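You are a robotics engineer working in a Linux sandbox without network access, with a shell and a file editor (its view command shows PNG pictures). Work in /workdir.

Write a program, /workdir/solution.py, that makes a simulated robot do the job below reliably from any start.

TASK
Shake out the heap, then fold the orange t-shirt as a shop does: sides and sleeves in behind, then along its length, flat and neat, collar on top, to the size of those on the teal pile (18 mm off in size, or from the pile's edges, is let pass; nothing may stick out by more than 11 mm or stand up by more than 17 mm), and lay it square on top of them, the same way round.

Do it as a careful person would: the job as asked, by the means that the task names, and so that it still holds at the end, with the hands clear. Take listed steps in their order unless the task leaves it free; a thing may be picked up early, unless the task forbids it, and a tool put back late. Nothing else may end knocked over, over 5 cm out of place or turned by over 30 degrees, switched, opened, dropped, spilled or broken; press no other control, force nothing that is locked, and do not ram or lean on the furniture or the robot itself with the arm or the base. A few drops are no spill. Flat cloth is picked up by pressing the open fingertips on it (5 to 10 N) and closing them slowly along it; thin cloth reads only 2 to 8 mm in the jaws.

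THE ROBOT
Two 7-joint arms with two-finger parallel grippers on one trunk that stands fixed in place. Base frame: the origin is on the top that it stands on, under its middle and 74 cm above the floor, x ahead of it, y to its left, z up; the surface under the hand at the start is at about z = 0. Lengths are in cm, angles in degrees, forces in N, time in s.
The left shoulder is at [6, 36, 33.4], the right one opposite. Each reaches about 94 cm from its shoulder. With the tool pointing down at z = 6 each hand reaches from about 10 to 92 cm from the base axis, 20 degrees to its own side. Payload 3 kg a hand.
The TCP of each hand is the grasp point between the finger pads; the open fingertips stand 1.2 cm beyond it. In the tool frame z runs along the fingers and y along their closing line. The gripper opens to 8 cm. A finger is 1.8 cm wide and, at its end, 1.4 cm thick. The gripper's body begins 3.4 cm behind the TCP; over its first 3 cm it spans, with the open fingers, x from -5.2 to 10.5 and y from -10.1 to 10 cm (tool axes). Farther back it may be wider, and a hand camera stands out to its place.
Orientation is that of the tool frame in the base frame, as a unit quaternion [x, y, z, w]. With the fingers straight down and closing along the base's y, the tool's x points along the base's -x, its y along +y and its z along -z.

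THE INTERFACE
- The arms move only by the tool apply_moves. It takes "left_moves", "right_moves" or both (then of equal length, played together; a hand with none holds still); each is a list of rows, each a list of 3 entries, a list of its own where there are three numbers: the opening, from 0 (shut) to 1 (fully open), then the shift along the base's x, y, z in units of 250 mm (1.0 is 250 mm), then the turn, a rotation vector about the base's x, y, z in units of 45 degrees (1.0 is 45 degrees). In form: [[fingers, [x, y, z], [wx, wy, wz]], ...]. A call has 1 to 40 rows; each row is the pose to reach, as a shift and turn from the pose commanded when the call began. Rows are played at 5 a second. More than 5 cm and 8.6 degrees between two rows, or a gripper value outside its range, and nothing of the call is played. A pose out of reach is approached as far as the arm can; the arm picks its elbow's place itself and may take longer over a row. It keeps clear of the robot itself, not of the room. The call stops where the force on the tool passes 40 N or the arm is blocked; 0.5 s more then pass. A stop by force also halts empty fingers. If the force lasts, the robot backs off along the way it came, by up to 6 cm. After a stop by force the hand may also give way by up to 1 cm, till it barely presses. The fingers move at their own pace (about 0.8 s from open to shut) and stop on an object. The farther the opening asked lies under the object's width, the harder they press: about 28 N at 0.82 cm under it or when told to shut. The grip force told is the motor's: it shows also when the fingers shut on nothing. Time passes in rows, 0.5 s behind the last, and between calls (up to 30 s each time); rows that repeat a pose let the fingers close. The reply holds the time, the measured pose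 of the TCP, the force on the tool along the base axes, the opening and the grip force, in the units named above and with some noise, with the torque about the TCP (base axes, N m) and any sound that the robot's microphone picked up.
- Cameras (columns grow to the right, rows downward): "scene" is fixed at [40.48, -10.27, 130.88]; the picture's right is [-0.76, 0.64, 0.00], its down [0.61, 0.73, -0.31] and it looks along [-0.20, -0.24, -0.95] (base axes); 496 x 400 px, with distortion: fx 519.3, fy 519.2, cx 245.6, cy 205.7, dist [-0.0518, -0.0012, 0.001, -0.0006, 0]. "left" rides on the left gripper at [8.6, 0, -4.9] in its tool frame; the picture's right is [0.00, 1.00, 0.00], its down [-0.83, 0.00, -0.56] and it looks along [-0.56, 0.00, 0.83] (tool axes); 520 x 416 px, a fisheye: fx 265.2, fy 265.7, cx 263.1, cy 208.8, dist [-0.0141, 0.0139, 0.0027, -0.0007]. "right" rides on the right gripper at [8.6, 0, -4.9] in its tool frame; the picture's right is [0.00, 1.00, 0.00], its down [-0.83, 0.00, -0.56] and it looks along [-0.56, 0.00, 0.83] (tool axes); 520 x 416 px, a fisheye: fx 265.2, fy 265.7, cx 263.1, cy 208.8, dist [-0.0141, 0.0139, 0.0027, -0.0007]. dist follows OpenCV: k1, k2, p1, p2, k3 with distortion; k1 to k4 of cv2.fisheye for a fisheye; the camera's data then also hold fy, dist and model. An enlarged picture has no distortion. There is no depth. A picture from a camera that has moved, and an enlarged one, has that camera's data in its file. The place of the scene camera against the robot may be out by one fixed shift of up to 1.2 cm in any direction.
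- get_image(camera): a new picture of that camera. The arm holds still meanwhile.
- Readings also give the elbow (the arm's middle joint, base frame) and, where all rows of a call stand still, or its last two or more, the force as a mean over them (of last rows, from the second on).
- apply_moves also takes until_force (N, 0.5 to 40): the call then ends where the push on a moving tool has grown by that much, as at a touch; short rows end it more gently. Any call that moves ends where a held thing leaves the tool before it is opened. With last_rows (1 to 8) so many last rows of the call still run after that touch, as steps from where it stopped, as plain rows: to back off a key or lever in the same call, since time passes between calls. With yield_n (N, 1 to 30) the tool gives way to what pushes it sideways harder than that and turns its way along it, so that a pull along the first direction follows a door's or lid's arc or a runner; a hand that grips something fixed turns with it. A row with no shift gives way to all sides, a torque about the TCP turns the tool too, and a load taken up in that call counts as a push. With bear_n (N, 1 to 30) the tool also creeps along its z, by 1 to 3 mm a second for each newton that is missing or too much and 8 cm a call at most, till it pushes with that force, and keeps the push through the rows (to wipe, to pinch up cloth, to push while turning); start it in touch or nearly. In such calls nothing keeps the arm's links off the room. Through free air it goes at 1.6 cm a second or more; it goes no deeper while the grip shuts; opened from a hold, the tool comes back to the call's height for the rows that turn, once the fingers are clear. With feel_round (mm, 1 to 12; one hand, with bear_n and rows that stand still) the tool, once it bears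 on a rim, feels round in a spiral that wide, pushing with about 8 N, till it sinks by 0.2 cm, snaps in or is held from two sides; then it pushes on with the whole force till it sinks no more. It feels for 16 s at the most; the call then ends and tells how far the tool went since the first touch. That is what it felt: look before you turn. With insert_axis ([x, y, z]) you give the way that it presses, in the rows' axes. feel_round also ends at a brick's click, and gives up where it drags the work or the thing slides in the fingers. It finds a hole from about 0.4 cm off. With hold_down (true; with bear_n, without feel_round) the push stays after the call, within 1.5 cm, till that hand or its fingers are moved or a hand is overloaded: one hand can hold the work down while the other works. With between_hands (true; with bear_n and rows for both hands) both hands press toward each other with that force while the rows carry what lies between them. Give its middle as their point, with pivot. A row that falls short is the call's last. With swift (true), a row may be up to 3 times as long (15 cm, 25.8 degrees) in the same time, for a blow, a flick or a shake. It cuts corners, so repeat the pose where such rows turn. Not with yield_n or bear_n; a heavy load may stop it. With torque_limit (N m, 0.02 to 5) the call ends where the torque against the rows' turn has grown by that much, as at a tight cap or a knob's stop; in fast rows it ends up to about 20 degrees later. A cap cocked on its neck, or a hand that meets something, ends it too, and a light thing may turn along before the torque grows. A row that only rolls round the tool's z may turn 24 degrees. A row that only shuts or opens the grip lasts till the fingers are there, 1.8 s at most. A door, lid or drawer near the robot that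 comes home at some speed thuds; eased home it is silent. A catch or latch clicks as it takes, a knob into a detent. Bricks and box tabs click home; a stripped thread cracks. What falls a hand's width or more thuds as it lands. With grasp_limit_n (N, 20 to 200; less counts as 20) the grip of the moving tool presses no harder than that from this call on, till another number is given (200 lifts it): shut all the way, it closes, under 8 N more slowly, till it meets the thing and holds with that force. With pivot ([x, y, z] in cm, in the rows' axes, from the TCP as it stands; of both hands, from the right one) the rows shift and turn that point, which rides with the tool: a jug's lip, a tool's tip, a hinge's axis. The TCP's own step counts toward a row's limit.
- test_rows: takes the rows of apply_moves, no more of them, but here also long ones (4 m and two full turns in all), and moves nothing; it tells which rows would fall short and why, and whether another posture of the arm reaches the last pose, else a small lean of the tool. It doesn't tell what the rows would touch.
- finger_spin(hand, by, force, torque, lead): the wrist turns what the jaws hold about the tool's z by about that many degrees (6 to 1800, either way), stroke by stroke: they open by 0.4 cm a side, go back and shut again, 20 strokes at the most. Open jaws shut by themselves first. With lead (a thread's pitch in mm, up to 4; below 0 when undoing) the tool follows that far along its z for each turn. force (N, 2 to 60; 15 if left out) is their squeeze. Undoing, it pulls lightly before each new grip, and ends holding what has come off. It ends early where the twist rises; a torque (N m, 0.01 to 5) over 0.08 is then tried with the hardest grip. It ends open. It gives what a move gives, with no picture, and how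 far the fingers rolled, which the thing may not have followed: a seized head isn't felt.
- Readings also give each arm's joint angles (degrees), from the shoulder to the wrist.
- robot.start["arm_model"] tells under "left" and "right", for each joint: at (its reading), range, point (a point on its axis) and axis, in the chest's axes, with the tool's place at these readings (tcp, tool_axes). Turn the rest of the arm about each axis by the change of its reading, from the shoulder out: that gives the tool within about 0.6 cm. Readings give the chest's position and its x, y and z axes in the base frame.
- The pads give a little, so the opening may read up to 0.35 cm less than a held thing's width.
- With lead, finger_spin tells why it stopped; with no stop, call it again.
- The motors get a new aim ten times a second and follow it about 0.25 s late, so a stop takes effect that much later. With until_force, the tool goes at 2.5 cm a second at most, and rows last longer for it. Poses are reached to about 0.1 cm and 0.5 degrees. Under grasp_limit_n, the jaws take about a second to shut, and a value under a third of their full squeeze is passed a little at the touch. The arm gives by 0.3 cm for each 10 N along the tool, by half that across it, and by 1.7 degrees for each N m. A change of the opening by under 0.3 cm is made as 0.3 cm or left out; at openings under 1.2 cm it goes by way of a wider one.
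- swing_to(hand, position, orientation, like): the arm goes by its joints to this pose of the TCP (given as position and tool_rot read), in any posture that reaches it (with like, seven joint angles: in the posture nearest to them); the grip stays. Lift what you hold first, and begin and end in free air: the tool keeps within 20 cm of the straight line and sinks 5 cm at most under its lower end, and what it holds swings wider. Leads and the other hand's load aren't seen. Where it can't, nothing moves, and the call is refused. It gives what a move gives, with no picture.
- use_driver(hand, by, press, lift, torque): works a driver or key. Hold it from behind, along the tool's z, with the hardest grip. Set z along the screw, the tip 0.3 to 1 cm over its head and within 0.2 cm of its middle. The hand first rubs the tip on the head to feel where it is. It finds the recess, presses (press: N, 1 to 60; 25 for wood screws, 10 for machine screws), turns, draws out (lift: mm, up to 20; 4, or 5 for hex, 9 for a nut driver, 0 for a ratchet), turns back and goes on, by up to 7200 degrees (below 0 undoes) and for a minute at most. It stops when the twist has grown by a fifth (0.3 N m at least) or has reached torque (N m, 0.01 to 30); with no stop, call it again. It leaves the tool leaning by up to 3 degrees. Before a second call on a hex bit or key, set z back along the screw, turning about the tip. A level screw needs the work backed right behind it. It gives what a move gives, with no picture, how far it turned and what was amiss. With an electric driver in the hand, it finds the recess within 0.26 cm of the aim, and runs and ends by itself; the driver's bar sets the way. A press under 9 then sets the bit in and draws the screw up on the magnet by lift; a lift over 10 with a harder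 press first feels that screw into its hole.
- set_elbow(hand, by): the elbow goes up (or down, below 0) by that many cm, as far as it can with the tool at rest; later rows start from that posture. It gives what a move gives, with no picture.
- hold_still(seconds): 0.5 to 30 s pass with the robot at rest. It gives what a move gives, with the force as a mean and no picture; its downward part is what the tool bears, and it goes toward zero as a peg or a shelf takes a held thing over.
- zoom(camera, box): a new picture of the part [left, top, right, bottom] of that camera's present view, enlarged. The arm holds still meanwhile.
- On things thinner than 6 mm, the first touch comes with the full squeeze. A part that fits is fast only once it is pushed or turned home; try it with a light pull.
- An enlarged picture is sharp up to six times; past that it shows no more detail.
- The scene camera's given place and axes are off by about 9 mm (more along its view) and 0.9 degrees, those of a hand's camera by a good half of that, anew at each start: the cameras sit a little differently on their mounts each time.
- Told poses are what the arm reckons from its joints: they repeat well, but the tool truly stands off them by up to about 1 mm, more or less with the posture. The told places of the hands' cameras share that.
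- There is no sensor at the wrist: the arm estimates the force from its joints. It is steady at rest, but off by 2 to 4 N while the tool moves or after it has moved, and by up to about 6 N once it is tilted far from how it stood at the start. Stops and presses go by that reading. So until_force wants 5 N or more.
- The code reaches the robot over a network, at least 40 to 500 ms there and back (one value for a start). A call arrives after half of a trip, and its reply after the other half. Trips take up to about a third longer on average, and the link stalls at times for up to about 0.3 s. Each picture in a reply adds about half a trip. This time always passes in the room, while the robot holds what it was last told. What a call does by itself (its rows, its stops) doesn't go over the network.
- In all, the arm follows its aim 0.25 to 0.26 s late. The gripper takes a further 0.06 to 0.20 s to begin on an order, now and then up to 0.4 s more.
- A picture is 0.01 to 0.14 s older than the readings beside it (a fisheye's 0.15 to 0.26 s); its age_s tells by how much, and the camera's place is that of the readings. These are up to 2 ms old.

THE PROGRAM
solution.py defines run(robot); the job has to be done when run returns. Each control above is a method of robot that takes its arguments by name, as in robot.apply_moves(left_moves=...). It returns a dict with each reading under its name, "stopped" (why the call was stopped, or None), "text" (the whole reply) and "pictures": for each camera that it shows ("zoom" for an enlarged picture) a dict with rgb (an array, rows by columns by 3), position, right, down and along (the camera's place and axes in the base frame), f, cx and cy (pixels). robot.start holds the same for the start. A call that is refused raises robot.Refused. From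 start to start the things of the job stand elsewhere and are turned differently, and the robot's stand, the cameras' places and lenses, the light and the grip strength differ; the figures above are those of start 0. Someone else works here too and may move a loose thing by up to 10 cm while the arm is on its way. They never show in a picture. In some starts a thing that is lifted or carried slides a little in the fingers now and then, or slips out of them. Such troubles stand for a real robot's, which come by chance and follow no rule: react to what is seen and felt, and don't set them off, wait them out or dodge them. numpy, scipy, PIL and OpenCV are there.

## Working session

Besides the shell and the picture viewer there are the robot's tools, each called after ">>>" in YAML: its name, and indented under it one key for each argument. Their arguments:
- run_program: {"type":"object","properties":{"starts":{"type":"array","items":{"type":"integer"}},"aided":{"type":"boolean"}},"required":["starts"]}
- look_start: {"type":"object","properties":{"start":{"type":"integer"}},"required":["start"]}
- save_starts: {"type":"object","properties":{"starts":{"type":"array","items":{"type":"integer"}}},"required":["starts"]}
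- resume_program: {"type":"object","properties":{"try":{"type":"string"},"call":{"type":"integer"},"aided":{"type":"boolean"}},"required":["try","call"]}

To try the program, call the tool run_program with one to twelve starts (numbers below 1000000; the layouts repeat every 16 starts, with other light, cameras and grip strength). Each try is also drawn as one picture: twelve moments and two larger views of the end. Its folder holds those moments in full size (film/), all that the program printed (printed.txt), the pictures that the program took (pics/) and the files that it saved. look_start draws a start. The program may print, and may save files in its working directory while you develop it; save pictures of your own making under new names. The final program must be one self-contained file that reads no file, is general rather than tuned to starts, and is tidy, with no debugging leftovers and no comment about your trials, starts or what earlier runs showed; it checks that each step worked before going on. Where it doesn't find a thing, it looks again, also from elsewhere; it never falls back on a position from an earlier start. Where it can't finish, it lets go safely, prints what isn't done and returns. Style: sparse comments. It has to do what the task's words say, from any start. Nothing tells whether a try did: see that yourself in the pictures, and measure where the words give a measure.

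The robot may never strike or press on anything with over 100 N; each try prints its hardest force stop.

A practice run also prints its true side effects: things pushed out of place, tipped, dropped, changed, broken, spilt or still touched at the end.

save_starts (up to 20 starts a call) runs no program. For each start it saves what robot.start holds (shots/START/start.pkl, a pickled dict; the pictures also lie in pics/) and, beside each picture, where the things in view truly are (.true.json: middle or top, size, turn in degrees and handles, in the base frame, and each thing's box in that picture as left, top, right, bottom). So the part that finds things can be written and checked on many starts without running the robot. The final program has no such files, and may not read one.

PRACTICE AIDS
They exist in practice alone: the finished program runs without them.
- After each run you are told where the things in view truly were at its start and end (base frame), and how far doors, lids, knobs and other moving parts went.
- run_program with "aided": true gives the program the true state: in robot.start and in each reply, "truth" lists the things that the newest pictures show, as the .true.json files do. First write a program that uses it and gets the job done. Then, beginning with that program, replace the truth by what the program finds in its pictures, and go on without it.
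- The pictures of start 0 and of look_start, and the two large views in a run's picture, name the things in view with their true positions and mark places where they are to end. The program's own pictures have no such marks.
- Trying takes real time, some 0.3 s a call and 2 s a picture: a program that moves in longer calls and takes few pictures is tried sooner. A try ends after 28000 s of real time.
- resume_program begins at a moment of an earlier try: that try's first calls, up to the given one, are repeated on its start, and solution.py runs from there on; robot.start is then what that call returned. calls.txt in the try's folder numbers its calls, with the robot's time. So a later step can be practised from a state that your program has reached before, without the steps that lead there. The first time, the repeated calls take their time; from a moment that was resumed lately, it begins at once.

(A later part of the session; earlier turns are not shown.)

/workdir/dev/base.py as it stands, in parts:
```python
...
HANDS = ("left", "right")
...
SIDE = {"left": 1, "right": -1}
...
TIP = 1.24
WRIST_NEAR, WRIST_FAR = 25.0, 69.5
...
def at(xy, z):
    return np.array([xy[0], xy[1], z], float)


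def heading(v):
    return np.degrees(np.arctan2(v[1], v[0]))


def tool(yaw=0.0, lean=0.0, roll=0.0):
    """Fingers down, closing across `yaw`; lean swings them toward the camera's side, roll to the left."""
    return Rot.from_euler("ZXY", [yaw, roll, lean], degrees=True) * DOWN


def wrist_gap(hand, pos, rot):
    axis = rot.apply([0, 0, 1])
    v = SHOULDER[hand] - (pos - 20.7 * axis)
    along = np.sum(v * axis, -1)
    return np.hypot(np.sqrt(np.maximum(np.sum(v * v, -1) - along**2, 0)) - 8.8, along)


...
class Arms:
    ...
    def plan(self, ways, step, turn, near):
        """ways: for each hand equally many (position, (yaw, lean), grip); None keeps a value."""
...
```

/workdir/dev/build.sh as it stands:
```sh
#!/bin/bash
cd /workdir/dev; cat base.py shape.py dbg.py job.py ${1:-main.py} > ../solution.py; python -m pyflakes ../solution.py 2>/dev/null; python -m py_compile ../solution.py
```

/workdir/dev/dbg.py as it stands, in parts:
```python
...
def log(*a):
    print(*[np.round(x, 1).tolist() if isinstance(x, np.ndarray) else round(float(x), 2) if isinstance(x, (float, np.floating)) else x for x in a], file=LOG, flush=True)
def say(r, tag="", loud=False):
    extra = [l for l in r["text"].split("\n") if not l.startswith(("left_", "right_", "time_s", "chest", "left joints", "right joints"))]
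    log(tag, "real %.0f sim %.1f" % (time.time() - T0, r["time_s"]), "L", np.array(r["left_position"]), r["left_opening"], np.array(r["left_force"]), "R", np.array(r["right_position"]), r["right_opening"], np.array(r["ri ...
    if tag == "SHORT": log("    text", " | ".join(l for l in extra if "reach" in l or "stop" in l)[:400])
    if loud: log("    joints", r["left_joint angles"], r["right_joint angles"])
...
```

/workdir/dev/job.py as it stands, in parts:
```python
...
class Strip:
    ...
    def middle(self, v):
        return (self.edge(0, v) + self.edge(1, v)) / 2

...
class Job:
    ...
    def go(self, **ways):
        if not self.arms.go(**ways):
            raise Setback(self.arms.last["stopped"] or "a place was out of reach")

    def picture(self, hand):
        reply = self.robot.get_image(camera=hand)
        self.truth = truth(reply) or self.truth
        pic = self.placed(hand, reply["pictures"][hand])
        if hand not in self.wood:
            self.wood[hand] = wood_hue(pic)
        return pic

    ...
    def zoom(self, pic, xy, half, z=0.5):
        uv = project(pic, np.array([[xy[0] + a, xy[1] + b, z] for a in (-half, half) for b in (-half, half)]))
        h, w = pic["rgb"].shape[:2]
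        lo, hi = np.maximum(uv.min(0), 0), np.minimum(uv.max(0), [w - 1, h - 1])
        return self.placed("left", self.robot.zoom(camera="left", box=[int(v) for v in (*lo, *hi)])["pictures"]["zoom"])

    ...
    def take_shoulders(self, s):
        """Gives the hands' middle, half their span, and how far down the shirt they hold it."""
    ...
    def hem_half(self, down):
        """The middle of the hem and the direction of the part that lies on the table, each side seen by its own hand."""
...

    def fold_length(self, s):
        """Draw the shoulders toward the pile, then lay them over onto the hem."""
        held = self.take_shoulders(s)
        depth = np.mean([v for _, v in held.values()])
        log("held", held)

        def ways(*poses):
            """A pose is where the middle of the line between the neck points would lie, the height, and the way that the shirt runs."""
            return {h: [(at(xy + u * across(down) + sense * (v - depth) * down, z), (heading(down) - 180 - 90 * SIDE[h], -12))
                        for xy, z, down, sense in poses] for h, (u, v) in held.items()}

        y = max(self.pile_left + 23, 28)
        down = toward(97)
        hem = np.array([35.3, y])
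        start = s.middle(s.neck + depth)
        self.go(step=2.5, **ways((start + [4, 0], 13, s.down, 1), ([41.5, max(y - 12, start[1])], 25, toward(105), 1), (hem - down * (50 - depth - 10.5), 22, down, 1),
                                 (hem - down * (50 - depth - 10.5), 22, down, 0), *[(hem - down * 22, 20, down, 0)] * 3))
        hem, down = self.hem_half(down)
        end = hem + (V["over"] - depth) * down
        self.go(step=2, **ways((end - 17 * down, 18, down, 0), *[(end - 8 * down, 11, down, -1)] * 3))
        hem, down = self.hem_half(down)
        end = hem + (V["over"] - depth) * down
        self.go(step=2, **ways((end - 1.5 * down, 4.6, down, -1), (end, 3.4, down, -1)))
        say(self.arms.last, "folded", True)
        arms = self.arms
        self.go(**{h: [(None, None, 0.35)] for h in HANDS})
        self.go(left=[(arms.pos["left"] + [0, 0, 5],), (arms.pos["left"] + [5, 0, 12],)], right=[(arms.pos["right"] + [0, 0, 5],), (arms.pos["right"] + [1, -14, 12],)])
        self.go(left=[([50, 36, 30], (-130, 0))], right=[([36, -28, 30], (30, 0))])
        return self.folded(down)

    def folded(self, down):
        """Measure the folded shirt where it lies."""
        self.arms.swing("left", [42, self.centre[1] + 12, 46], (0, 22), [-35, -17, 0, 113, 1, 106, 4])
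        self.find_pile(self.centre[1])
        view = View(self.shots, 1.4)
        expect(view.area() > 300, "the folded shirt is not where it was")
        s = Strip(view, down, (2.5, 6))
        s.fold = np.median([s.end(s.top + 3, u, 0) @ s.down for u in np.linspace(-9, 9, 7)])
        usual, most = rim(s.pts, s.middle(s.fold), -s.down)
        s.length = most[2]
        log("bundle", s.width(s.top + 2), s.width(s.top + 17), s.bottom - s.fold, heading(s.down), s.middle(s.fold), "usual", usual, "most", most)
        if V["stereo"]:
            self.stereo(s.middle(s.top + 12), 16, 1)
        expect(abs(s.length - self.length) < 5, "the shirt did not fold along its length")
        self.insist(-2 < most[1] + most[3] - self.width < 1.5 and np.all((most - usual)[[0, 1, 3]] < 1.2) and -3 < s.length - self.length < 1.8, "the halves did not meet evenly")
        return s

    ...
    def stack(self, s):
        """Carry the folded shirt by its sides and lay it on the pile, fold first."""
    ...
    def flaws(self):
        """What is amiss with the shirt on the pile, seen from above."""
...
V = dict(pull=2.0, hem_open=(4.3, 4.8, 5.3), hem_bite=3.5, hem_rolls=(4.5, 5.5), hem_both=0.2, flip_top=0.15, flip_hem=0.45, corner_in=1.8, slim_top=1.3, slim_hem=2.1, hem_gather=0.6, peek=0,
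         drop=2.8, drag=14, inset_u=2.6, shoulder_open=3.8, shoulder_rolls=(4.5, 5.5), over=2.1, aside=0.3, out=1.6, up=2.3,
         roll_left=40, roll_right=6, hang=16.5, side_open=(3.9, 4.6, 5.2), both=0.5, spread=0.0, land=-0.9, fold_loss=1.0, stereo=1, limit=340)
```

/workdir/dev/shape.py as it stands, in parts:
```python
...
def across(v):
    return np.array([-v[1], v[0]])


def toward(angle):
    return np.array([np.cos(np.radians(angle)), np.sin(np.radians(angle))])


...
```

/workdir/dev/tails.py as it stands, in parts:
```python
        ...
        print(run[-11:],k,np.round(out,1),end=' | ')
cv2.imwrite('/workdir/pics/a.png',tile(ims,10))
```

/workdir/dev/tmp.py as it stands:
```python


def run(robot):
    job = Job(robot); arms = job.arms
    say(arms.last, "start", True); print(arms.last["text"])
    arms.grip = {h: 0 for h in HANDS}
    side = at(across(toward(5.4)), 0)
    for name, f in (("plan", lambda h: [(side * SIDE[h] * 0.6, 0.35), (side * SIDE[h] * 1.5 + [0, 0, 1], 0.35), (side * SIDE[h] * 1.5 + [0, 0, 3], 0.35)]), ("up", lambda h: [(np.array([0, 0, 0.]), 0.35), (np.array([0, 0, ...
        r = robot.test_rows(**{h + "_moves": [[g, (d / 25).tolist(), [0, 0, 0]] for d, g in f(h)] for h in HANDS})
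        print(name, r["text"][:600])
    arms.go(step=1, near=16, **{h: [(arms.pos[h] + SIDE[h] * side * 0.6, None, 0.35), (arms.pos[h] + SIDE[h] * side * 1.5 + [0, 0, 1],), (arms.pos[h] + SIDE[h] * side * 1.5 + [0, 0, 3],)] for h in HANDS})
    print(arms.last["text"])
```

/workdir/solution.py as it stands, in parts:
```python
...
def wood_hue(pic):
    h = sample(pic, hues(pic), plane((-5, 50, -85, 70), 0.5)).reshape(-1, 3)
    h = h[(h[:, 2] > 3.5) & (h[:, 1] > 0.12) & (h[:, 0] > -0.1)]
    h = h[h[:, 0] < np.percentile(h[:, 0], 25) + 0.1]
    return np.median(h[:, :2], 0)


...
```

```bash
cd /workdir/runs; cat ../dev/res.py | head -60; grep -n "" 045_start45/calls.txt | sed -n 95,175p | cut -c1-200; cat ../dev/show.sh; ls 045_start45/pics
```

```text
def run(robot):
    V.update(seam_bite=2.2, gather=1.0, seam_u=26, seam_turn=0.7, peek=0)
    job = Job(robot)
    job.front, job.pile_left = 52.4, 5.2
    job.mount = {h: np.array(v) for h, v in {'left': [-0.03, -0.05, 0.54], 'right': [-0.06999999999999999, 0.22000000000000003, -0.06]}.items()}
    for h in HANDS: log("mount", h, job.mount[h] * 10)
    log("front", job.front, "pile left", job.pile_left)
    log("V", ['seam_bite=2.2', 'gather=1.0', 'seam_u=26', 'seam_turn=0.7', 'peek=0'])
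    steps = ["open", "half", "strip", "packet", "end"]
    todo = steps[steps.index("half"):steps.index("strip")]
    try:
        view = job.view("left", z=0.9 if "half" == "strip" else 0.4)
        job.pile = np.array([[30, -10.0], [30, job.pile_left]])
        if "strip" == "end":
            job.pile = np.array([PILE_AT[int("036_start4".split("start")[1]) % 16]])
        down = toward(97)
        if "open" in todo:
            job.flip(view, job.far_half(view))
            view = job.look()
        if "open" in todo or "half" in todo:
            lie = job.half_folded(view)
        if "half" in todo:
            view = job.fold_outer(view, lie)
            if "strip" not in todo:
                s = Strip(view, LEFTWARD)
                log("strip", s.width(s.top + 4), s.width(s.bottom - 2), "length", s.bottom - s.top, "heading", heading(s.down), "ends", s.middle(s.top), s.middle(s.bottom))
                job.stereo(s.middle(s.top + 24), 26, 1)
        if "strip" in todo:
            down = job.fold_length(view)
        if "packet" in todo:
            job.stack(down)
    except Setback as e:
        print("setback", e)
        log("SETBACK", e)
        for h in HANDS:
            job.picture(h)
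    except Exception:
        import traceback
        print("CRASH")
        log(traceback.format_exc())
95:95 187.0 s apply_moves
96:96 187.1 s get_image
97:97 187.3 s get_image
98:98 190.1 s apply_moves
99:99 190.2 s get_image
100:100 190.4 s get_image
101:101 192.4 s apply_moves
102:102 193.3 s apply_moves
103:103 196.0 s apply_moves
104:104 198.5 s apply_moves
105:105 203.9 s swing_to
106:106 205.4 s apply_moves
107:107 205.4 s get_image
108:108 205.7 s zoom
109:109 207.2 s apply_moves
110:110 207.3 s get_image
111:111 207.4 s zoom
112:112 208.8 s apply_moves
113:113 208.8 s get_image
114:114 208.9 s zoom
115:115 212.7 s apply_moves
116:116 214.8 s apply_moves
117:117 214.8 s get_image
118:118 216.4 s apply_moves
119:119 218.3 s apply_moves
120:120 219.3 s apply_moves
121:121 220.7 s apply_moves
122:122 223.2 s apply_moves
123:123 223.3 s get_image
124:124 224.9 s apply_moves
125:125 226.8 s apply_moves
126:126 227.8 s apply_moves
127:127 234.6 s apply_moves
128:128 236.6 s set_elbow
129:129 240.6 s apply_moves
130:130 242.3 s apply_moves
131:131 243.7 s apply_moves
132:132 245.7 s apply_moves
133:133 248.0 s apply_moves
134:134 249.2 s apply_moves
135:135 249.2 s get_image
136:136 249.3 s zoom
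137:137 250.7 s apply_moves
138:138 250.8 s get_image
139:139 250.8 s zoom
140:140 254.5 s apply_moves
141:141 257.5 s swing_to
142:142 257.5 s get_image
143:143 259.9 s apply_moves
144:144 260.0 s get_image
145:145 260.1 s get_image
146:146 263.6 s apply_moves
147:147 265.0 s apply_moves
148:148 271.8 s apply_moves
149:149 272.9 s apply_moves
150:150 276.0 s apply_moves
151:151 279.1 s apply_moves
152:152 281.4 s apply_moves
153:153 282.7 s hold_still
154:154 282.8 s get_image
155:155 286.6 s apply_moves
156:156 289.1 s apply_moves
157:157 289.2 s get_image
158:158 291.8 s apply_moves
159:159 298.4 s apply_moves
160:160 300.9 s apply_moves
161:161 302.9 s apply_moves
162:162 304.3 s apply_moves
163:163 305.6 s apply_moves
164:164 307.0 s apply_moves
165:165 308.3 s apply_moves
166:166 309.1 s apply_moves
167:167 310.6 s apply_moves
168:168 316.6 s apply_moves
169:169 317.8 s apply_moves
170:170 319.9 s apply_moves
171:171 322.2 s apply_moves
172:172 325.6 s apply_moves
173:173 328.1 s swing_to
174:174 328.1 s get_image
#!/bin/bash
# usage: show.sh RUN [grep-pattern]
for d in /workdir/runs/$1_start*; do echo "== $(basename $d)"; grep -E "${2:-.}" $d/log.txt | sed 's/out of reach, approached as far as the arm can//g; s/the arm would meet the other arm/MEET/g; s/real [0-9]* //; s/, /,/g' | cut -c1-${3:-260}; done
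000_left.json
000_left.png
000_right.json
000_right.png
000_scene.json
000_scene.png
002_left.json
002_left.png
003_right.json
003_right.png
005_left.json
005_left.png
007_right.json
007_right.png
009_left.json
009_left.png
010_zoom.json
010_zoom.png
022_left.json
022_left.png
026_left.json
026_left.png
046_left.json
046_left.png
067_left.json
067_left.png
068_zoom.json
068_zoom.png
091_left.json
091_left.png
105_left.json
105_left.png
107_left.json
107_left.png
108_zoom.json
108_zoom.png
110_left.json
110_left.png
111_zoom.json
111_zoom.png
121_left.json
121_left.png
122_right.json
122_right.png
124_left.json
124_left.png
125_right.json
125_right.png
133_left.json
133_left.png
134_zoom.json
134_zoom.png
136_left.json
136_left.png
137_zoom.json
137_zoom.png
139_left.json
139_left.png
140_zoom.json
140_zoom.png
144_left.json
144_left.png
150_right.json
150_right.png
164_left.json
164_left.png
165_zoom.json
165_zoom.png
167_left.json
167_left.png
168_zoom.json
168_zoom.png
172_left.json
172_left.png
174_left.json
174_left.png
175_right.json
175_right.png
185_left.json
185_left.png
189_left.json
189_left.png
208_left.json
208_left.png
```

```bash
cd /workdir/runs; cat > ../dev/mont.py <<'E'
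import sys, glob, cv2, numpy as np
cols, w = int(sys.argv[1]), int(sys.argv[2])
ims = []
for f in sys.argv[3:]:
    for g in sorted(glob.glob(f)):
        im = cv2.imread(g)
        h = int(w * 0.8)
        s = min(w / im.shape[1], h / im.shape[0])
        im = cv2.resize(im, None, fx=s, fy=s, interpolation=cv2.INTER_AREA if s < 1 else cv2.INTER_CUBIC)
        c = np.zeros((h, w, 3), np.uint8); c[:im.shape[0], :im.shape[1]] = im[:h, :w]
        cv2.putText(c, "/".join(g.split("/")[-3::2]), (4, 14), 0, 0.45, (255, 255, 255), 1)
        ims.append(c)
while len(ims) % cols: ims.append(np.zeros_like(ims[0]))
cv2.imwrite("/workdir/pics/a.png", np.vstack([np.hstack(ims[i:i + cols]) for i in range(0, len(ims), cols)]))
E
P=045_start45/pics; python ../dev/mont.py 3 600 $P/108_zoom.png $P/121_left.png $P/122_right.png $P/124_left.png $P/125_right.png $P/137_zoom.png; grep -n "" 045_start45/calls.txt | sed -n 80,96p; ls 045_start45/film
```

```text
80:80 157.5 s apply_moves
81:81 161.1 s apply_moves
82:82 161.1 s get_image
83:83 162.5 s apply_moves
84:84 162.5 s get_image
85:85 162.6 s zoom
86:86 164.0 s apply_moves
87:87 164.1 s get_image
88:88 164.2 s zoom
89:89 168.4 s swing_to
90:90 172.7 s swing_to
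91:91 174.5 s apply_moves
92:92 176.3 s apply_moves
93:93 178.2 s apply_moves
94:94 179.2 s apply_moves
95:95 187.0 s apply_moves
96:96 187.1 s get_image
00_0s.png
01_17s.png
02_40s.png
03_64s.png
04_83s.png
05_104s.png
06_126s.png
07_150s.png
08_187s.png
09_241s.png
10_287s.png
11_328s.png
```

View /workdir/pics/a.png

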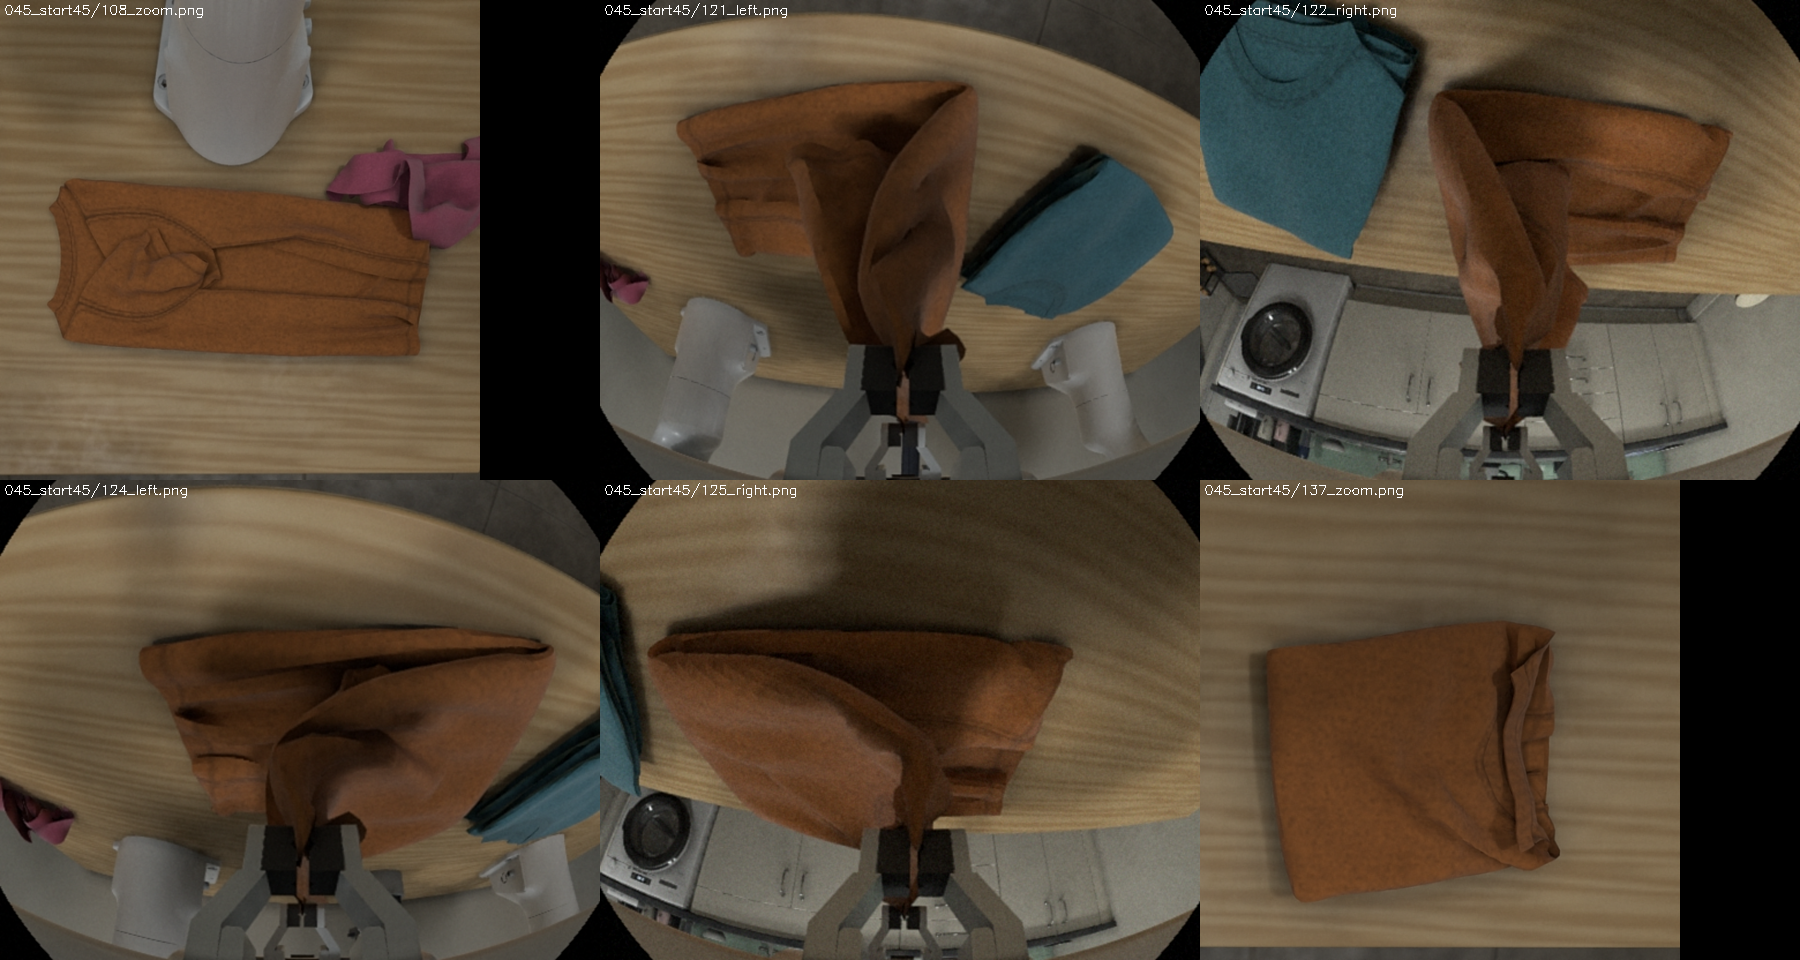

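```bash
cd /workdir/dev; cat > /tmp/k.py <<'E'
exec(open('/workdir/dev/base.py').read())
for p in ([28.7,24.5,3.4],[28.7,29,3.4],[29,16,11],[29,8,18],[29,4,20]):
    for h,yaw,dx in (("right",7,0),("left",-173,15)):
        print(h,p,[round(float(wrist_gap(h,np.array(p)+[dx,0,0],tool(yaw,-12,r*(1 if h=="left" else -1)))),1) for r in (0,15,30,45,60,75)], np.round(tool(yaw,-12,30*(1 if h=="left" else -1)).apply([0,0,1]),2))
E
python /tmp/k.py; cat mk.py | head -40; grep -n "joints" -B1 ../runs/045_start45/log.txt | grep -A1 folded
```

```text
right [28.7, 24.5, 3.4] [55.0, 59.6, 64.6, 69.8, 74.6, 78.8] [ 0.27 -0.46 -0.85]
left [28.7, 24.5, 3.4] [35.7, 34.3, 33.9, 34.5, 36.2, 38.7] [-0.15 -0.51 -0.85]
right [28.7, 29, 3.4] [59.2, 63.9, 69.0, 74.2, 79.0, 83.2] [ 0.27 -0.46 -0.85]
left [28.7, 29, 3.4] [34.8, 33.9, 34.0, 35.1, 37.1, 39.9] [-0.15 -0.51 -0.85]
right [29, 16, 11] [46.1, 50.8, 55.8, 60.8, 65.3, 69.1] [ 0.27 -0.46 -0.85]
left [29, 16, 11] [37.9, 35.3, 33.6, 32.9, 33.3, 34.6] [-0.15 -0.51 -0.85]
right [29, 8, 18] [38.8, 43.5, 48.4, 52.9, 57.0, 60.3] [ 0.27 -0.46 -0.85]
left [29, 8, 18] [42.2, 38.7, 35.8, 33.9, 33.1, 33.3] [-0.15 -0.51 -0.85]
right [29, 4, 20] [35.4, 40.1, 44.8, 49.2, 53.1, 56.3] [ 0.27 -0.46 -0.85]
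left [29, 4, 20] [44.8, 40.9, 37.7, 35.4, 34.1, 34.0] [-0.15 -0.51 -0.85]
"""mk.py RUN FROM UNTIL [k=v ...]: builds solution.py that resumes at a look."""
import sys,re,os
run,frm,until=sys.argv[1:4]; L=open(f'/workdir/runs/{run}/log.txt').read().split('\n')
def nums(l): return [float(x) for x in re.findall(r'-?\d+\.?\d*',l)]
mount={h:[v/10 for v in nums([l for l in L if l.startswith(f'mount {h} [')][-1])] for h in('left','right')}
front,pl=nums([l for l in L if l.startswith('front')][0])[:2]
src=f'''

def run(robot):
    V.update({", ".join(sys.argv[4:])})
    job = Job(robot)
    job.front, job.pile_left = {front}, {pl}
    job.mount = {{h: np.array(v) for h, v in {mount}.items()}}
    for h in HANDS: log("mount", h, job.mount[h] * 10)
    log("front", job.front, "pile left", job.pile_left)
    log("V", {sys.argv[4:]!r})
    steps = ["open", "half", "strip", "packet", "end"]
    todo = steps[steps.index("{frm}"):steps.index("{until}")]
    try:
        view = job.view("left", z=0.9 if "{frm}" == "strip" else 0.4)
        job.pile = np.array([[30, -10.0], [30, job.pile_left]])
        if "{until}" == "end":
            job.pile = np.array([PILE_AT[int("{run}".split("start")[1]) % 16]])
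        down = toward(97)
        if "open" in todo:
            job.flip(view, job.far_half(view))
            view = job.look()
        if "open" in todo or "half" in todo:
            lie = job.half_folded(view)
        if "half" in todo:
            view = job.fold_outer(view, lie)
            if "strip" not in todo:
                s = Strip(view, LEFTWARD)
                log("strip", s.width(s.top + 4), s.width(s.bottom - 2), "length", s.bottom - s.top, "heading", heading(s.down), "ends", s.middle(s.top), s.middle(s.bottom))
                job.stereo(s.middle(s.top + 24), 26, 1)
        if "strip" in todo:
            down = job.fold_length(view)
        if "packet" in todo:
            job.stack(down)
    except Setback as e:
75-folded real 1822 sim 192.4 L [43.4, 25.7, 3.6] 0.39 [-1.5, -2.1, 4.4] R [28.7, 24.5, 3.4] 0.27 [0.1, -0.3, 0.8] 
76:    joints [-39.6, 27.6, 45.7, 147.1, -35.7, 30.5, -136.3] [75.5, 41.5, -5.3, 106.8, -16.5, 28.0, 80.5]
```

```bash
cd /workdir/dev; python - <<'E'
import pickle
d=pickle.load(open('/workdir/shots/0/start.pkl','rb'))
for h in('left','right'): print([j['range'] for j in d['arm_model'][h]['joints']] if 'joints' in d['arm_model'][h] else d['arm_model'][h])
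E
python - <<'E'
import re
s=open('/workdir/dev/job.py').read()
a=s.index("    def fold_length(self, s):"); b=s.index("    def folded(self, down):")
new='''    def fold_length(self, s):
        """Draw the shoulders toward the pile, then lay them over onto the hem."""
        held = self.take_shoulders(s)
        depth = np.mean([v for _, v in held.values()])
        log("held", held)
        return self.turn_over(held, s.middle(s.neck + depth), s.down)

    def turn_over(self, held, start, first):
        depth = np.mean([v for _, v in held.values()])

        def ways(*poses):
            """A pose is the middle between the fingertips, the height, the way that the shirt runs, its sense, the tilt toward the hem and the grip."""
            return {h: [(at(xy + u * across(down) + (sense * (v - depth) + TIP * np.sin(np.radians(tilt))) * down, z), (heading(down) - 180 - 90 * SIDE[h], -12, tilt * SIDE[h]), grip)
                        for xy, z, down, sense, tilt, grip in poses] for h, (u, v) in held.items()}

        y = max(self.pile_left + 23, 28)
        down = toward(97)
        hem = np.array([35.3, y])
        back = hem - down * (39.5 - depth)
        self.go(step=2.5, **ways((start + [4, 0], 13, first, 1, 0, 0), ([41.5, max(y - 12, start[1])], 25, toward(105), 1, 0, 0), (back, 22, down, 1, 0, 0),
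                                 (back, 22, down, 0, 0, 0), *[(hem - down * 22, 20, down, 0, 0, 0)] * 3))
        hem, down = self.hem_half(down)
        end = hem + (V["over"] - depth) * down
        if V["peek"]:
            for r in (20, 30, 40, 50, 60, 70):
                for pose in ((end - 17 * down, 18, down, 0, r, 0), (end, 3.4, down, -1, r, 0)):
                    rows, _ = self.arms.plan(ways(pose), 4.5, 7.5, WRIST_NEAR)
                    args = {h + "_moves": [[0, ((p - self.arms.pos[h]) / 25).tolist(), ((q * self.arms.rot[h].inv()).as_rotvec(degrees=True) / 45).tolist()] for p, q, g in path] for h, path in rows.items()}
                    log("test", r, pose[1], self.robot.test_rows(**args)["text"][:420])
        self.go(step=2, **ways(*[(end - 17 * down, 18, down, 0, V["tilt"], 0)] * (1 + 2 * (V["tilt"] > 0))))
        if V["peek"] and V["tilt"]:
            say(self.arms.last, "tilted", True)
            for h in HANDS:
                self.picture(h)
        self.go(step=2, **ways(*[(end - 8 * down, 11, down, -1, V["tilt_look"], 0)] * 3))
        hem, down = self.hem_half(down)
        end = hem + (V["over"] - depth) * down
        tilt = V["tilt_lay"]
        self.go(step=2, **ways((end - 1.5 * down, 4.6, down, -1, tilt, 0), (end, V["lay_z"], down, -1, tilt, 0)))
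        say(self.arms.last, "folded", True)
        for part in V["wipe"]:
            self.go(step=1.5, **ways(*[(end + d * down, z, down, -1, k * tilt, g) for d, z, k, g in part]))
            say(self.arms.last, "wipe")
            if V["peek"]:
                for h in HANDS:
                    self.picture(h)
        arms = self.arms
        self.go(left=[(arms.pos["left"] + [0, 0, 7],), (arms.pos["left"] + [5, 0, 12],)], right=[(arms.pos["right"] + [0, 0, 7],), (arms.pos["right"] + [1, -14, 14],)])
        self.go(left=[([50, 36, 30], (-130, 0))], right=[([36, -28, 30], (30, 0))])
        return self.folded(down)

'''
s=s[:a]+new+s[b:]
s=s.replace("over=2.1, aside=0.3,","over=1.6, aside=-0.1, tilt=0, tilt_look=0, tilt_lay=0, lay_z=3.4, wipe=[[(0, 3.4, 1, 0.15), (1.8, 4.1, 1, 0.55)], [(5.5, 4.3, 1, 0.55)]],")
open('/workdir/dev/job.py','w').write(s)
E
cat > res45.py <<'E'


def run(robot):
    V.update(peek=1, stereo=0)
    V.update(VARIANT)
    log("V", VARIANT)
    job = Job(robot)
    job.front, job.pile_left = 52.2, -2.4
    job.mount = {"left": np.array([-0.09, -0.03, 0.27]), "right": np.array([0.13, -0.21, 0.25])}
    job.centre, job.along, job.width, job.length = np.array([32.6, -14.8]), toward(68.5 - 90), 21.55, 24.3
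    import json
    for h in HANDS:
        job.arms.grip[h] = 0
    job.wood = {h: np.array(w) for h, w in WOOD.items()}
    try:
        held = {'left': np.array([-7.35417193,  3.79374675]), 'right': np.array([7.35417193, 3.71012117])}
        s = job.turn_over(held, np.array([24.2, 16.0]), toward(86.28))
        job.zoom(job.picture("left"), s.middle(s.top + 12), 16, 1)
        if V.get("stack"):
            job.stack(s)
            log("RESULT", job.flaws())
    except Setback as e:
        print("setback", e)
        log("SETBACK", e)
        for h in HANDS:
            job.picture(h)
    except Exception:
        import traceback
        print("CRASH")
        log(traceback.format_exc())

E
cat > /tmp/wood.py <<'E'
import json,sys
from PIL import Image
exec(open('/workdir/dev/base.py').read())
def load(p):
    d=json.load(open(p+'.json')); d={k:(np.array(v) if isinstance(v,list) else v) for k,v in d.items()}; d['rgb']=np.array(Image.open(p+'.png').convert('RGB')); return d
P='/workdir/runs/045_start45/pics/'
print(json.load(open(P+'005_left.json')))
E
python /tmp/wood.py; sed -n 1,30p common.py
```

```text
{'at': [30.18, 18.84, 4.88, 99.61, -1.8, 61.62, 35.65], 'range': [[-164.0, 164.0], [-99.0, 99.0], [-164.0, 164.0], [6.0, 174.0], [-164.0, 164.0], [-33.0, 179.0], [-209.0, 119.0]], 'point': [[6.0, 36.0, 0.0], [6.0, 36.0, 0.0], [14.82, 30.87, 29.91], [21.19, 26.35, 27.26], [51.98, 4.59, 16.26], [51.98, 4.59, 16.26], [59.13, -0.54, 5.56]], 'axis': [[0.0, 0.0, -1.0], [0.5027, 0.8645, 0.0], [-0.2792, 0.1624, -0.9464], [0.5705, 0.8209, -0.0275], [-0.7149, 0.5128, 0.4753], [0.5829, 0.8126, 0.0001], [-0.0001, -0.0001, 1.0]], 'slides': [False, False, False, False, False, False, False], 'tcp': [59.14, -0.54, -4.44], 'tool_axes': [[-1.0, 0.0001, -0.0001], [0.0001, 1.0, 0.0001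], [0.0001, 0.0001, -1.0]]}
{'at': [6.22, -56.64, -23.57, 163.28, -20.52, 72.17, -0.73], 'range': [[-164.0, 164.0], [-99.0, 99.0], [-164.0, 164.0], [6.0, 174.0], [-164.0, 164.0], [-33.0, 179.0], [-209.0, 119.0]], 'point': [[6.0, -36.0, 0.0], [6.0, -36.0, 0.0], [-20.24, -38.86, 17.38], [-15.74, -41.69, 23.7], [23.14, -45.07, 19.29], [23.14, -45.07, 19.29], [31.93, -45.18, 8.58]], 'axis': [[0.0, 0.0, 1.0], [-0.1084, 0.9941, 0.0], [-0.8303, -0.0905, 0.55], [0.1192, 0.935, 0.3339], [0.9518, -0.012, -0.3064], [0.0127, 0.9999, 0.0003], [-0.0003, 0.0003, -1.0]], 'slides': [False, False, False, False, False, False, False], 'tcp': [31.93, -45.18, -1.42], 'tool_axes': [[-1.0, -0.0001, 0.0003], [-0.0001, 1.0, 0.0003], [-0.0003, 0.0003, -1.0]]}
{'position': [37.84, 32.99, 55.83], 'right': [-0.0034, 1.0, 0.0039], 'down': [0.9778, 0.0025, 0.2097], 'along': [0.2096, 0.0045, -0.9778], 'f': 265.2, 'cx': 263.1, 'cy': 208.8, 'fy': 265.7, 'dist': [-0.0141, 0.0139, 0.0027, -0.0007], 'model': 'fisheye', 'age_s': 0.184}

def shake(A, hands, amp=(0, 0, 6), n=2):
    amp = np.array(amp, float)
    A.play({h: [(A.pos[h] + amp * s, A.rot[h], 0) for s in [-1, 1] * n + [0]] for h in hands}, swift=True)

def shot(A, h):
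    r = A.robot.get_image(camera=h)
    A.truth = truth(r)
    return r["pictures"][h]

def flat_points(pic, wood, z=0.5):
    P = plane(BOX, RES, z)
    m = sample(pic, orange(pic, wood), P) > 0.15
    m = biggest(ndimage.binary_opening(m, iterations=2))
    return P[m][:, :2]

def hang_length(pic, wood, pos):
    v = unit((pos - pic["position"])[:2]); u = np.array([-v[1], v[0], 0])
    S, Z = np.meshgrid(np.arange(-25, 25, RES), np.arange(0, pos[2], RES))
    P = at(pos, 0) + S[..., None] * u + Z[..., None] * np.array([0, 0, 1])
    m = biggest(ndimage.binary_opening(sample(pic, orange(pic, wood), P) > 0.15, iterations=2))
    return pos[2] - Z[m].min()
```

```bash
cd /workdir/dev; cat >> /tmp/wood.py <<'E'
W={h:wood_hue(load(P+n)).round(4).tolist() for h,n in (('left','005_left'),('right','007_right'))}
open('/tmp/wood.txt','w').write("WOOD = %r\n"%W)
E
python /tmp/wood.py >/dev/null; cat > var.sh <<'E'
#!/bin/bash
cd /workdir/dev; (cat res45.py /tmp/wood.txt; echo "VARIANT = dict($1)") > tmp.py; ./build.sh tmp.py
E
chmod +x var.sh; ./var.sh "tilt=0"; tail -3 ../solution.py
```

```text
WOOD = {'left': [0.16429999470710754, 0.30000001192092896], 'right': [0.17820000648498535, 0.3424000144004822]}
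VARIANT = dict(tilt=0)
```

>>> resume_program:
  try: "045_start45"
  call: 94
  aided: true

```text
start 45: the program ran to its end; ended at 208 s after 34 calls; force stops 0; side effects: none; picture: runs/046_start45/film.png
truly, at the start (base frame, cm): orange t-shirt middle [26.2, -45.4, 3.6], its own corners (two of the hem, then the upper outer ends) [[26.6, -38.1, 0.3], [28.3, -46.6, 2.0], [16.1, -47.0, 0.1], [33.9, -40.0, 0.1]], the middle of its top edge [21.4, -54.7, 0.3], 17% lying open; folded teal t-shirt middle [32.9, -14.5, 3.1], turned 70.0 degrees; folded teal t-shirt middle [31.9, -14.7, 1.0], turned 67.0 degrees
truly, at the end (base frame, cm): orange t-shirt middle [36.9, 16.0, 1.4], its own corners (two of the hem, then the upper outer ends) [[33.0, 27.2, 1.3], [37.5, 27.2, 1.0], [43.2, 18.4, 0.9], [36.1, 13.2, 1.3]], the middle of its top edge [35.6, 27.1, 1.5], 25% lying open; folded teal t-shirt middle [32.9, -14.5, 3.1], turned 70.0 degrees; folded teal t-shirt middle [31.9, -14.7, 1.0], turned 67.0 degrees
```

```bash
cd /workdir/runs; cut -c1-330 046_start45/log.txt; ls 046_start45/pics
```

```text
V {'tilt': 0}
   truth [[33.4, 25.1, 1.2], [38.6, 25.0, 1.8], [42.5, 14.4, 7.6], [35.8, 8.4, 3.3], [38.0, 4.7, 18.3]] open 0.27 top 19.8
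   truth [[33.4, 25.1, 1.2], [38.6, 25.0, 1.8], [44.6, 13.9, 7.5], [35.7, 9.3, 3.3], [38.0, 4.7, 18.3]] open 0.27 top 19.8
hem [[44.6, 28.0], [26.9, 25.9]] [22.5, 22.5] [np.float64(98.8), np.float64(94.9)] 17.85
test 20 18 every row is in reach
test 20 3.4 every row is in reach
test 30 18 every row is in reach
test 30 3.4 every row is in reach
test 40 18 every row is in reach
test 40 3.4 left hand would fall short: row 6 (row 6: the arm would meet the other arm; short by 1.2 cm and 2.0 degrees; another posture of the arm reaches the last pose)
test 50 18 every row is in reach
test 50 3.4 right hand would fall short: row 5, 6, 7 (row 5: the arm would meet the other arm; short by 2.7 cm and 5.0 degrees; no clear posture reaches the last pose from here; it does with the tool turned by [14.0, 4.0, 3.0] degrees about the base axes)
test 60 18 every row is in reach
test 60 3.4 right hand would fall short: row 6, 7, 8, 9 (row 6: the arm would meet the other arm; short by 2.8 cm and 6.0 degrees; no clear posture reaches the last pose from here; it does with the tool turned by [14.0, 4.0, 4.0] degrees about the base axes)
test 70 18 every row is in reach
test 70 3.4 right hand would fall short: row 6, 7, 8, 9, 10 (row 6: the arm would meet the other arm; short by 2.6 cm and 7.0 degrees; no clear posture reaches the last pose from here; it does with the tool turned by [11.0, 10.0, -3.0] degrees about the base axes)
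   truth [[33.4, 25.1, 1.3], [38.7, 25.0, 1.8], [43.3, 15.8, 1.3], [36.1, 10.0, 1.3], [37.0, 15.4, 9.5]] open 0.26 top 10.9
   truth [[33.4, 25.1, 1.3], [38.7, 25.0, 1.8], [43.3, 15.8, 1.3], [36.1, 10.0, 1.3], [37.0, 15.4, 9.5]] open 0.26 top 10.9
hem [[44.9, 27.5], [26.7, 25.6]] [23.0, 22.4] [np.float64(98.3), np.float64(93.7)] 18.31
folded real 1372 sim 192.7 L [43.3, 25.1, 3.5] 0.39 [-0.9, -1.8, 3.4] R [28.6, 23.8, 3.4] 0.27 [1.2, -1.7, 1.0] 
    joints [-38.9, 27.7, 45.3, 147.3, -35.2, 29.3, -135.5] [75.4, 40.6, -5.4, 108.5, -16.6, 27.0, 80.0]
wipe real 1385 sim 194.3 L [43.0, 26.9, 4.1] 4.41 [-1.1, -0.7, 2.3] R [28.4, 25.5, 4.1] 4.41 [1.1, 0.0, -0.9] 
   truth [[33.0, 27.2, 1.3], [37.5, 27.2, 1.0], [43.2, 18.4, 0.9], [36.1, 13.2, 1.3], [36.1, 23.1, 3.1]] open 0.25 top 4.1
   truth [[33.0, 27.2, 1.3], [37.5, 27.2, 1.0], [43.2, 18.4, 0.9], [36.1, 13.2, 1.3], [36.1, 23.1, 3.1]] open 0.25 top 4.1
wipe real 1400 sim 195.6 L [42.6, 30.6, 4.4] 4.41 [-0.1, -1.1, 0.8] R [28.1, 29.2, 4.3] 4.41 [1.6, 0.2, -0.3] 
   truth [[33.0, 27.2, 1.4], [37.5, 27.2, 1.0], [43.2, 18.4, 0.9], [36.1, 13.2, 1.3], [35.6, 27.1, 1.7]] open 0.25 top 4.6
   truth [[33.0, 27.2, 1.4], [37.5, 27.2, 1.0], [43.2, 18.4, 0.9], [36.1, 13.2, 1.3], [35.6, 27.1, 1.7]] open 0.25 top 4.6
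swing real 1441 sim 206.4 L [42.0, -2.8, 46.0] 4.41 [-0.4, 1.6, 0.3] R [35.9, -28.0, 30.0] 4.41 [0.7, 0.3, 0.5] 
    joints [9.4, 5.8, 33.8, 92.4, 12.0, 98.8, 43.4] [47.0, -48.8, -31.1, 160.7, -25.1, 65.9, 6.0]
   truth [[33.0, 27.2, 1.3], [37.5, 27.2, 1.0], [43.2, 18.4, 0.9], [36.1, 13.2, 1.3], [35.6, 27.1, 1.5]] open 0.25 top 4.6
pile [32.6, -14.7] [21.1, 23.4] 67.99 [2.7, 10.0]
bundle 19.94 19.69 23.7 98.0 [38.1, 5.4] usual [0.1, 9.9, 22.6, 9.9] most [0.2, 10.1, 23.8, 10.1]
   truth [[33.0, 27.2, 1.3], [37.5, 27.2, 1.0], [43.2, 18.4, 0.9], [36.1, 13.2, 1.3], [35.6, 27.1, 1.5]] open 0.25 top 4.6
122_left.json
122_left.png
123_right.json
123_right.png
138_left.json
138_left.png
139_right.json
139_right.png
142_left.json
142_left.png
143_right.json
143_right.png
145_left.json
145_left.png
146_right.json
146_right.png
152_left.json
152_left.png
153_zoom.json
153_zoom.png
154_left.json
154_left.png
155_zoom.json
155_zoom.png
```

```bash
cd /workdir/runs; P=046_start45/pics; python ../dev/mont.py 3 600 $P/142_left.png $P/143_right.png $P/145_left.png $P/146_right.png $P/155_zoom.png 045_start45/pics/137_zoom.png
```

```text
(no output)
```

View /workdir/pics/a.png

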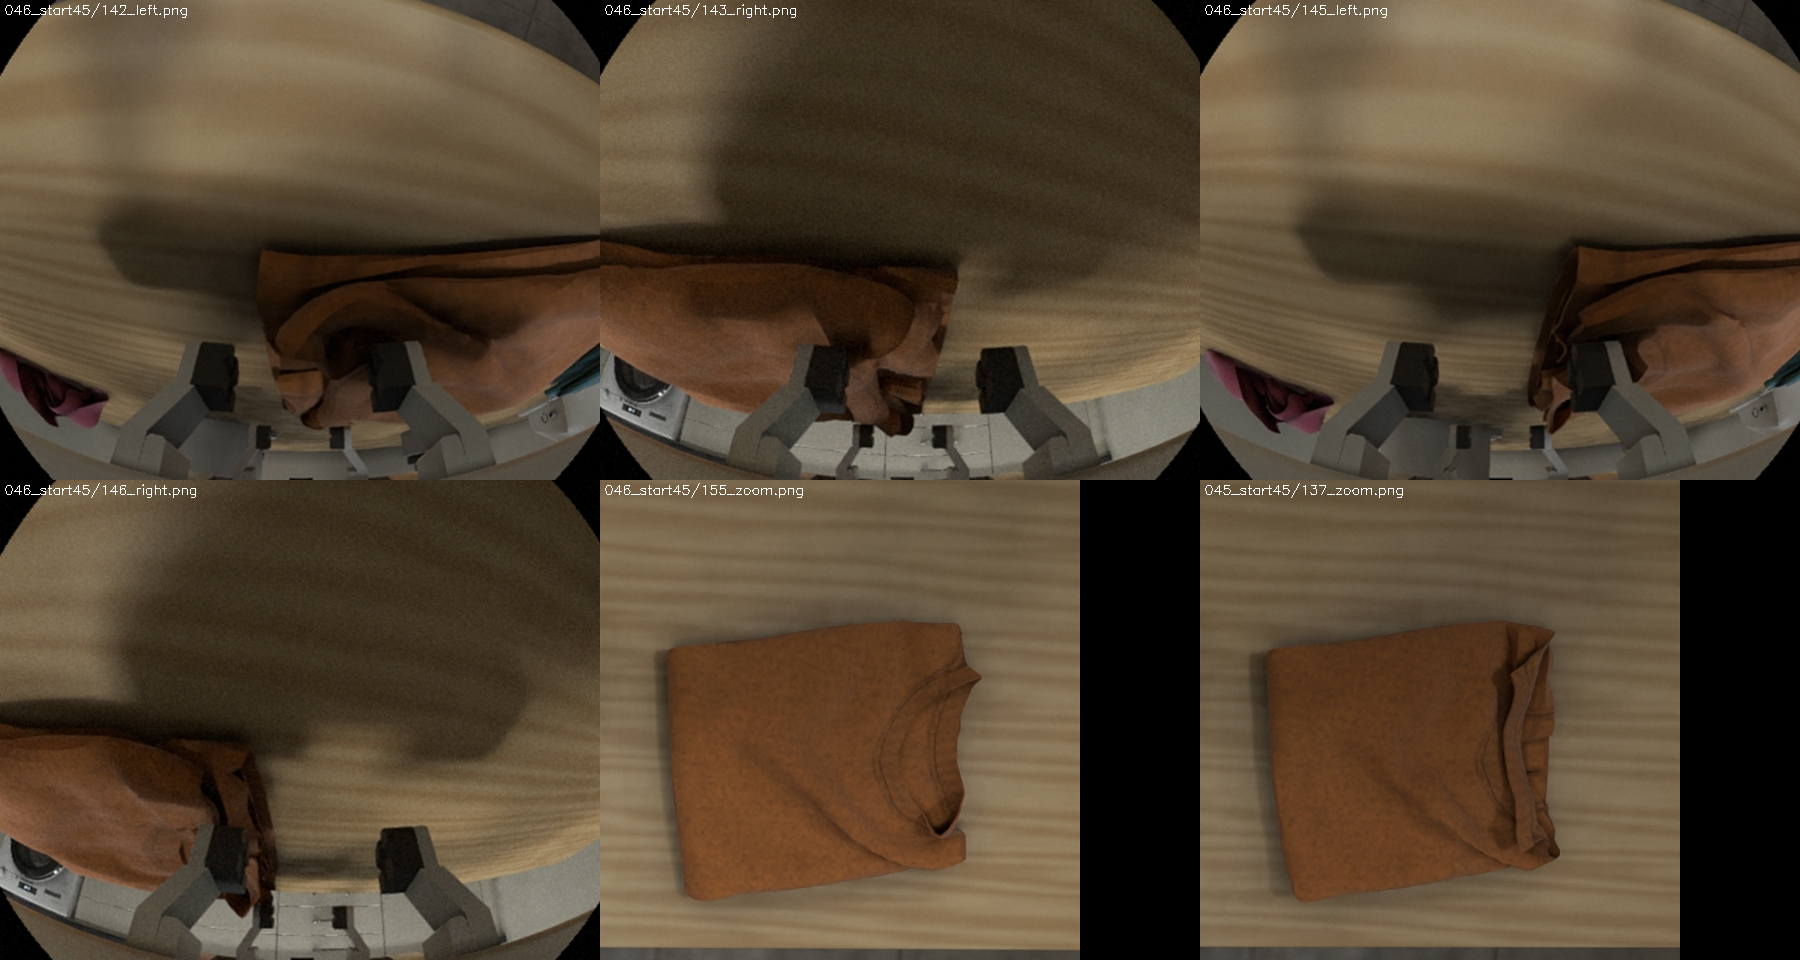

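```bash
cd /workdir/dev; python - <<'E'
s=open('job.py').read()
a=s.index('        if V["peek"]:\n            for r in (20'); b=s.index('        self.go(step=2, **ways(*[(end - 17')
s=s[:a]+s[b:]
open('job.py','w').write(s)
E
./var.sh "tilt=65, tilt_look=10, tilt_lay=28, wipe=[[(0, 3.6, 1, 0.15), (1.8, 4.2, 0.6, 0.45)], [(5.5, 4.3, 0.3, 0.45)]], lay_z=3.6"
```

```text
(no output)
```

>>> resume_program:
  try: "045_start45"
  call: 94
  aided: true

```text
start 45: the program ran to its end; ended at 193 s after 9 calls; force stops 0; side effects: tee is still touched; picture: runs/047_start45/film.png
truly, at the start (base frame, cm): orange t-shirt middle [26.2, -45.4, 3.6], its own corners (two of the hem, then the upper outer ends) [[26.6, -38.1, 0.3], [28.3, -46.6, 2.0], [16.1, -47.0, 0.1], [33.9, -40.0, 0.1]], the middle of its top edge [21.4, -54.7, 0.3], 17% lying open; folded teal t-shirt middle [32.9, -14.5, 3.1], turned 70.0 degrees; folded teal t-shirt middle [31.9, -14.7, 1.0], turned 67.0 degrees
truly, at the end (base frame, cm): orange t-shirt middle [37.7, 9.1, 4.3], its own corners (two of the hem, then the upper outer ends) [[33.4, 25.1, 1.2], [38.6, 25.1, 1.8], [44.7, 13.6, 3.7], [34.2, 9.3, 1.8]], the middle of its top edge [37.9, 7.9, 17.4], 28% lying open; folded teal t-shirt middle [32.9, -14.5, 3.1], turned 70.0 degrees; folded teal t-shirt middle [31.9, -14.7, 1.0], turned 67.0 degrees
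setback a place was out of reach
```

```bash
cd /workdir/runs; R=047_start45; cut -c1-330 $R/log.txt; ls $R/pics/*.png; python ../dev/mont.py 4 480 "$R/pics/*.png"
```

```text
V {'tilt': 65, 'tilt_look': 10, 'tilt_lay': 28, 'wipe': [[(0, 3.6, 1, 0.15), (1.8, 4.2, 0.6, 0.45)], [(5.5, 4.3, 0.3, 0.45)]], 'lay_z': 3.6}
   truth [[33.4, 25.2, 1.2], [38.6, 25.1, 1.8], [42.8, 14.3, 7.6], [35.8, 8.6, 3.4], [38.0, 4.7, 18.3]] open 0.27 top 19.8
   truth [[33.4, 25.2, 1.2], [38.6, 25.1, 1.8], [44.6, 13.9, 7.6], [35.7, 9.2, 3.4], [38.0, 4.7, 18.3]] open 0.27 top 19.8
hem [[44.7, 28.0], [27.0, 26.0]] [22.8, 22.7] [np.float64(98.7), np.float64(94.5)] 17.76
tilted real 206 sim 190.3 L [45.2, 9.8, 18.0] 0.35 [0.1, -2.6, 2.1] R [30.6, 8.3, 18.0] 0.27 [-0.8, -0.4, 1.7] 
    joints [-77.4, 95.0, 72.3, 146.8, -58.4, 31.0, -140.7] [80.0, 37.5, -6.3, 95.1, -30.2, 104.4, 67.3]
   truth [[33.4, 25.1, 1.2], [38.6, 25.1, 1.8], [44.6, 13.8, 4.2], [34.4, 9.5, 2.2], [37.9, 7.3, 18.2]] open 0.28 top 19.6
   truth [[33.4, 25.1, 1.2], [38.6, 25.1, 1.8], [44.6, 13.7, 4.2], [34.4, 9.5, 2.2], [37.9, 7.3, 18.2]] open 0.28 top 19.6
SHORT real 261 sim 193.2 L [45.1, 10.3, 17.7] 0.35 [-0.8, -3.2, 1.1] R [30.6, 9.2, 17.2] 0.27 [-0.8, 0.2, 2.6] 
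    text left hand out of reach, approached as far as the arm can: row 1 (row 1: the arm would meet the other arm; short by 0.8 cm and 4.0 degrees)
    joints [-77.2, 92.7, 72.9, 146.9, -58.7, 31.7, -138.8] [23.1, 68.6, 74.0, 91.9, -70.2, 133.1, 95.2]
SETBACK a place was out of reach
   truth [[33.4, 25.1, 1.2], [38.6, 25.1, 1.8], [44.8, 13.6, 3.7], [34.2, 9.3, 1.8], [37.9, 7.9, 17.4]] open 0.28 top 19.2
   truth [[33.4, 25.1, 1.2], [38.6, 25.1, 1.8], [44.7, 13.6, 3.7], [34.2, 9.3, 1.8], [37.9, 7.9, 17.4]] open 0.28 top 19.2
047_start45/pics/122_left.png
047_start45/pics/123_right.png
047_start45/pics/126_left.png
047_start45/pics/127_right.png
047_start45/pics/129_left.png
047_start45/pics/130_right.png
```

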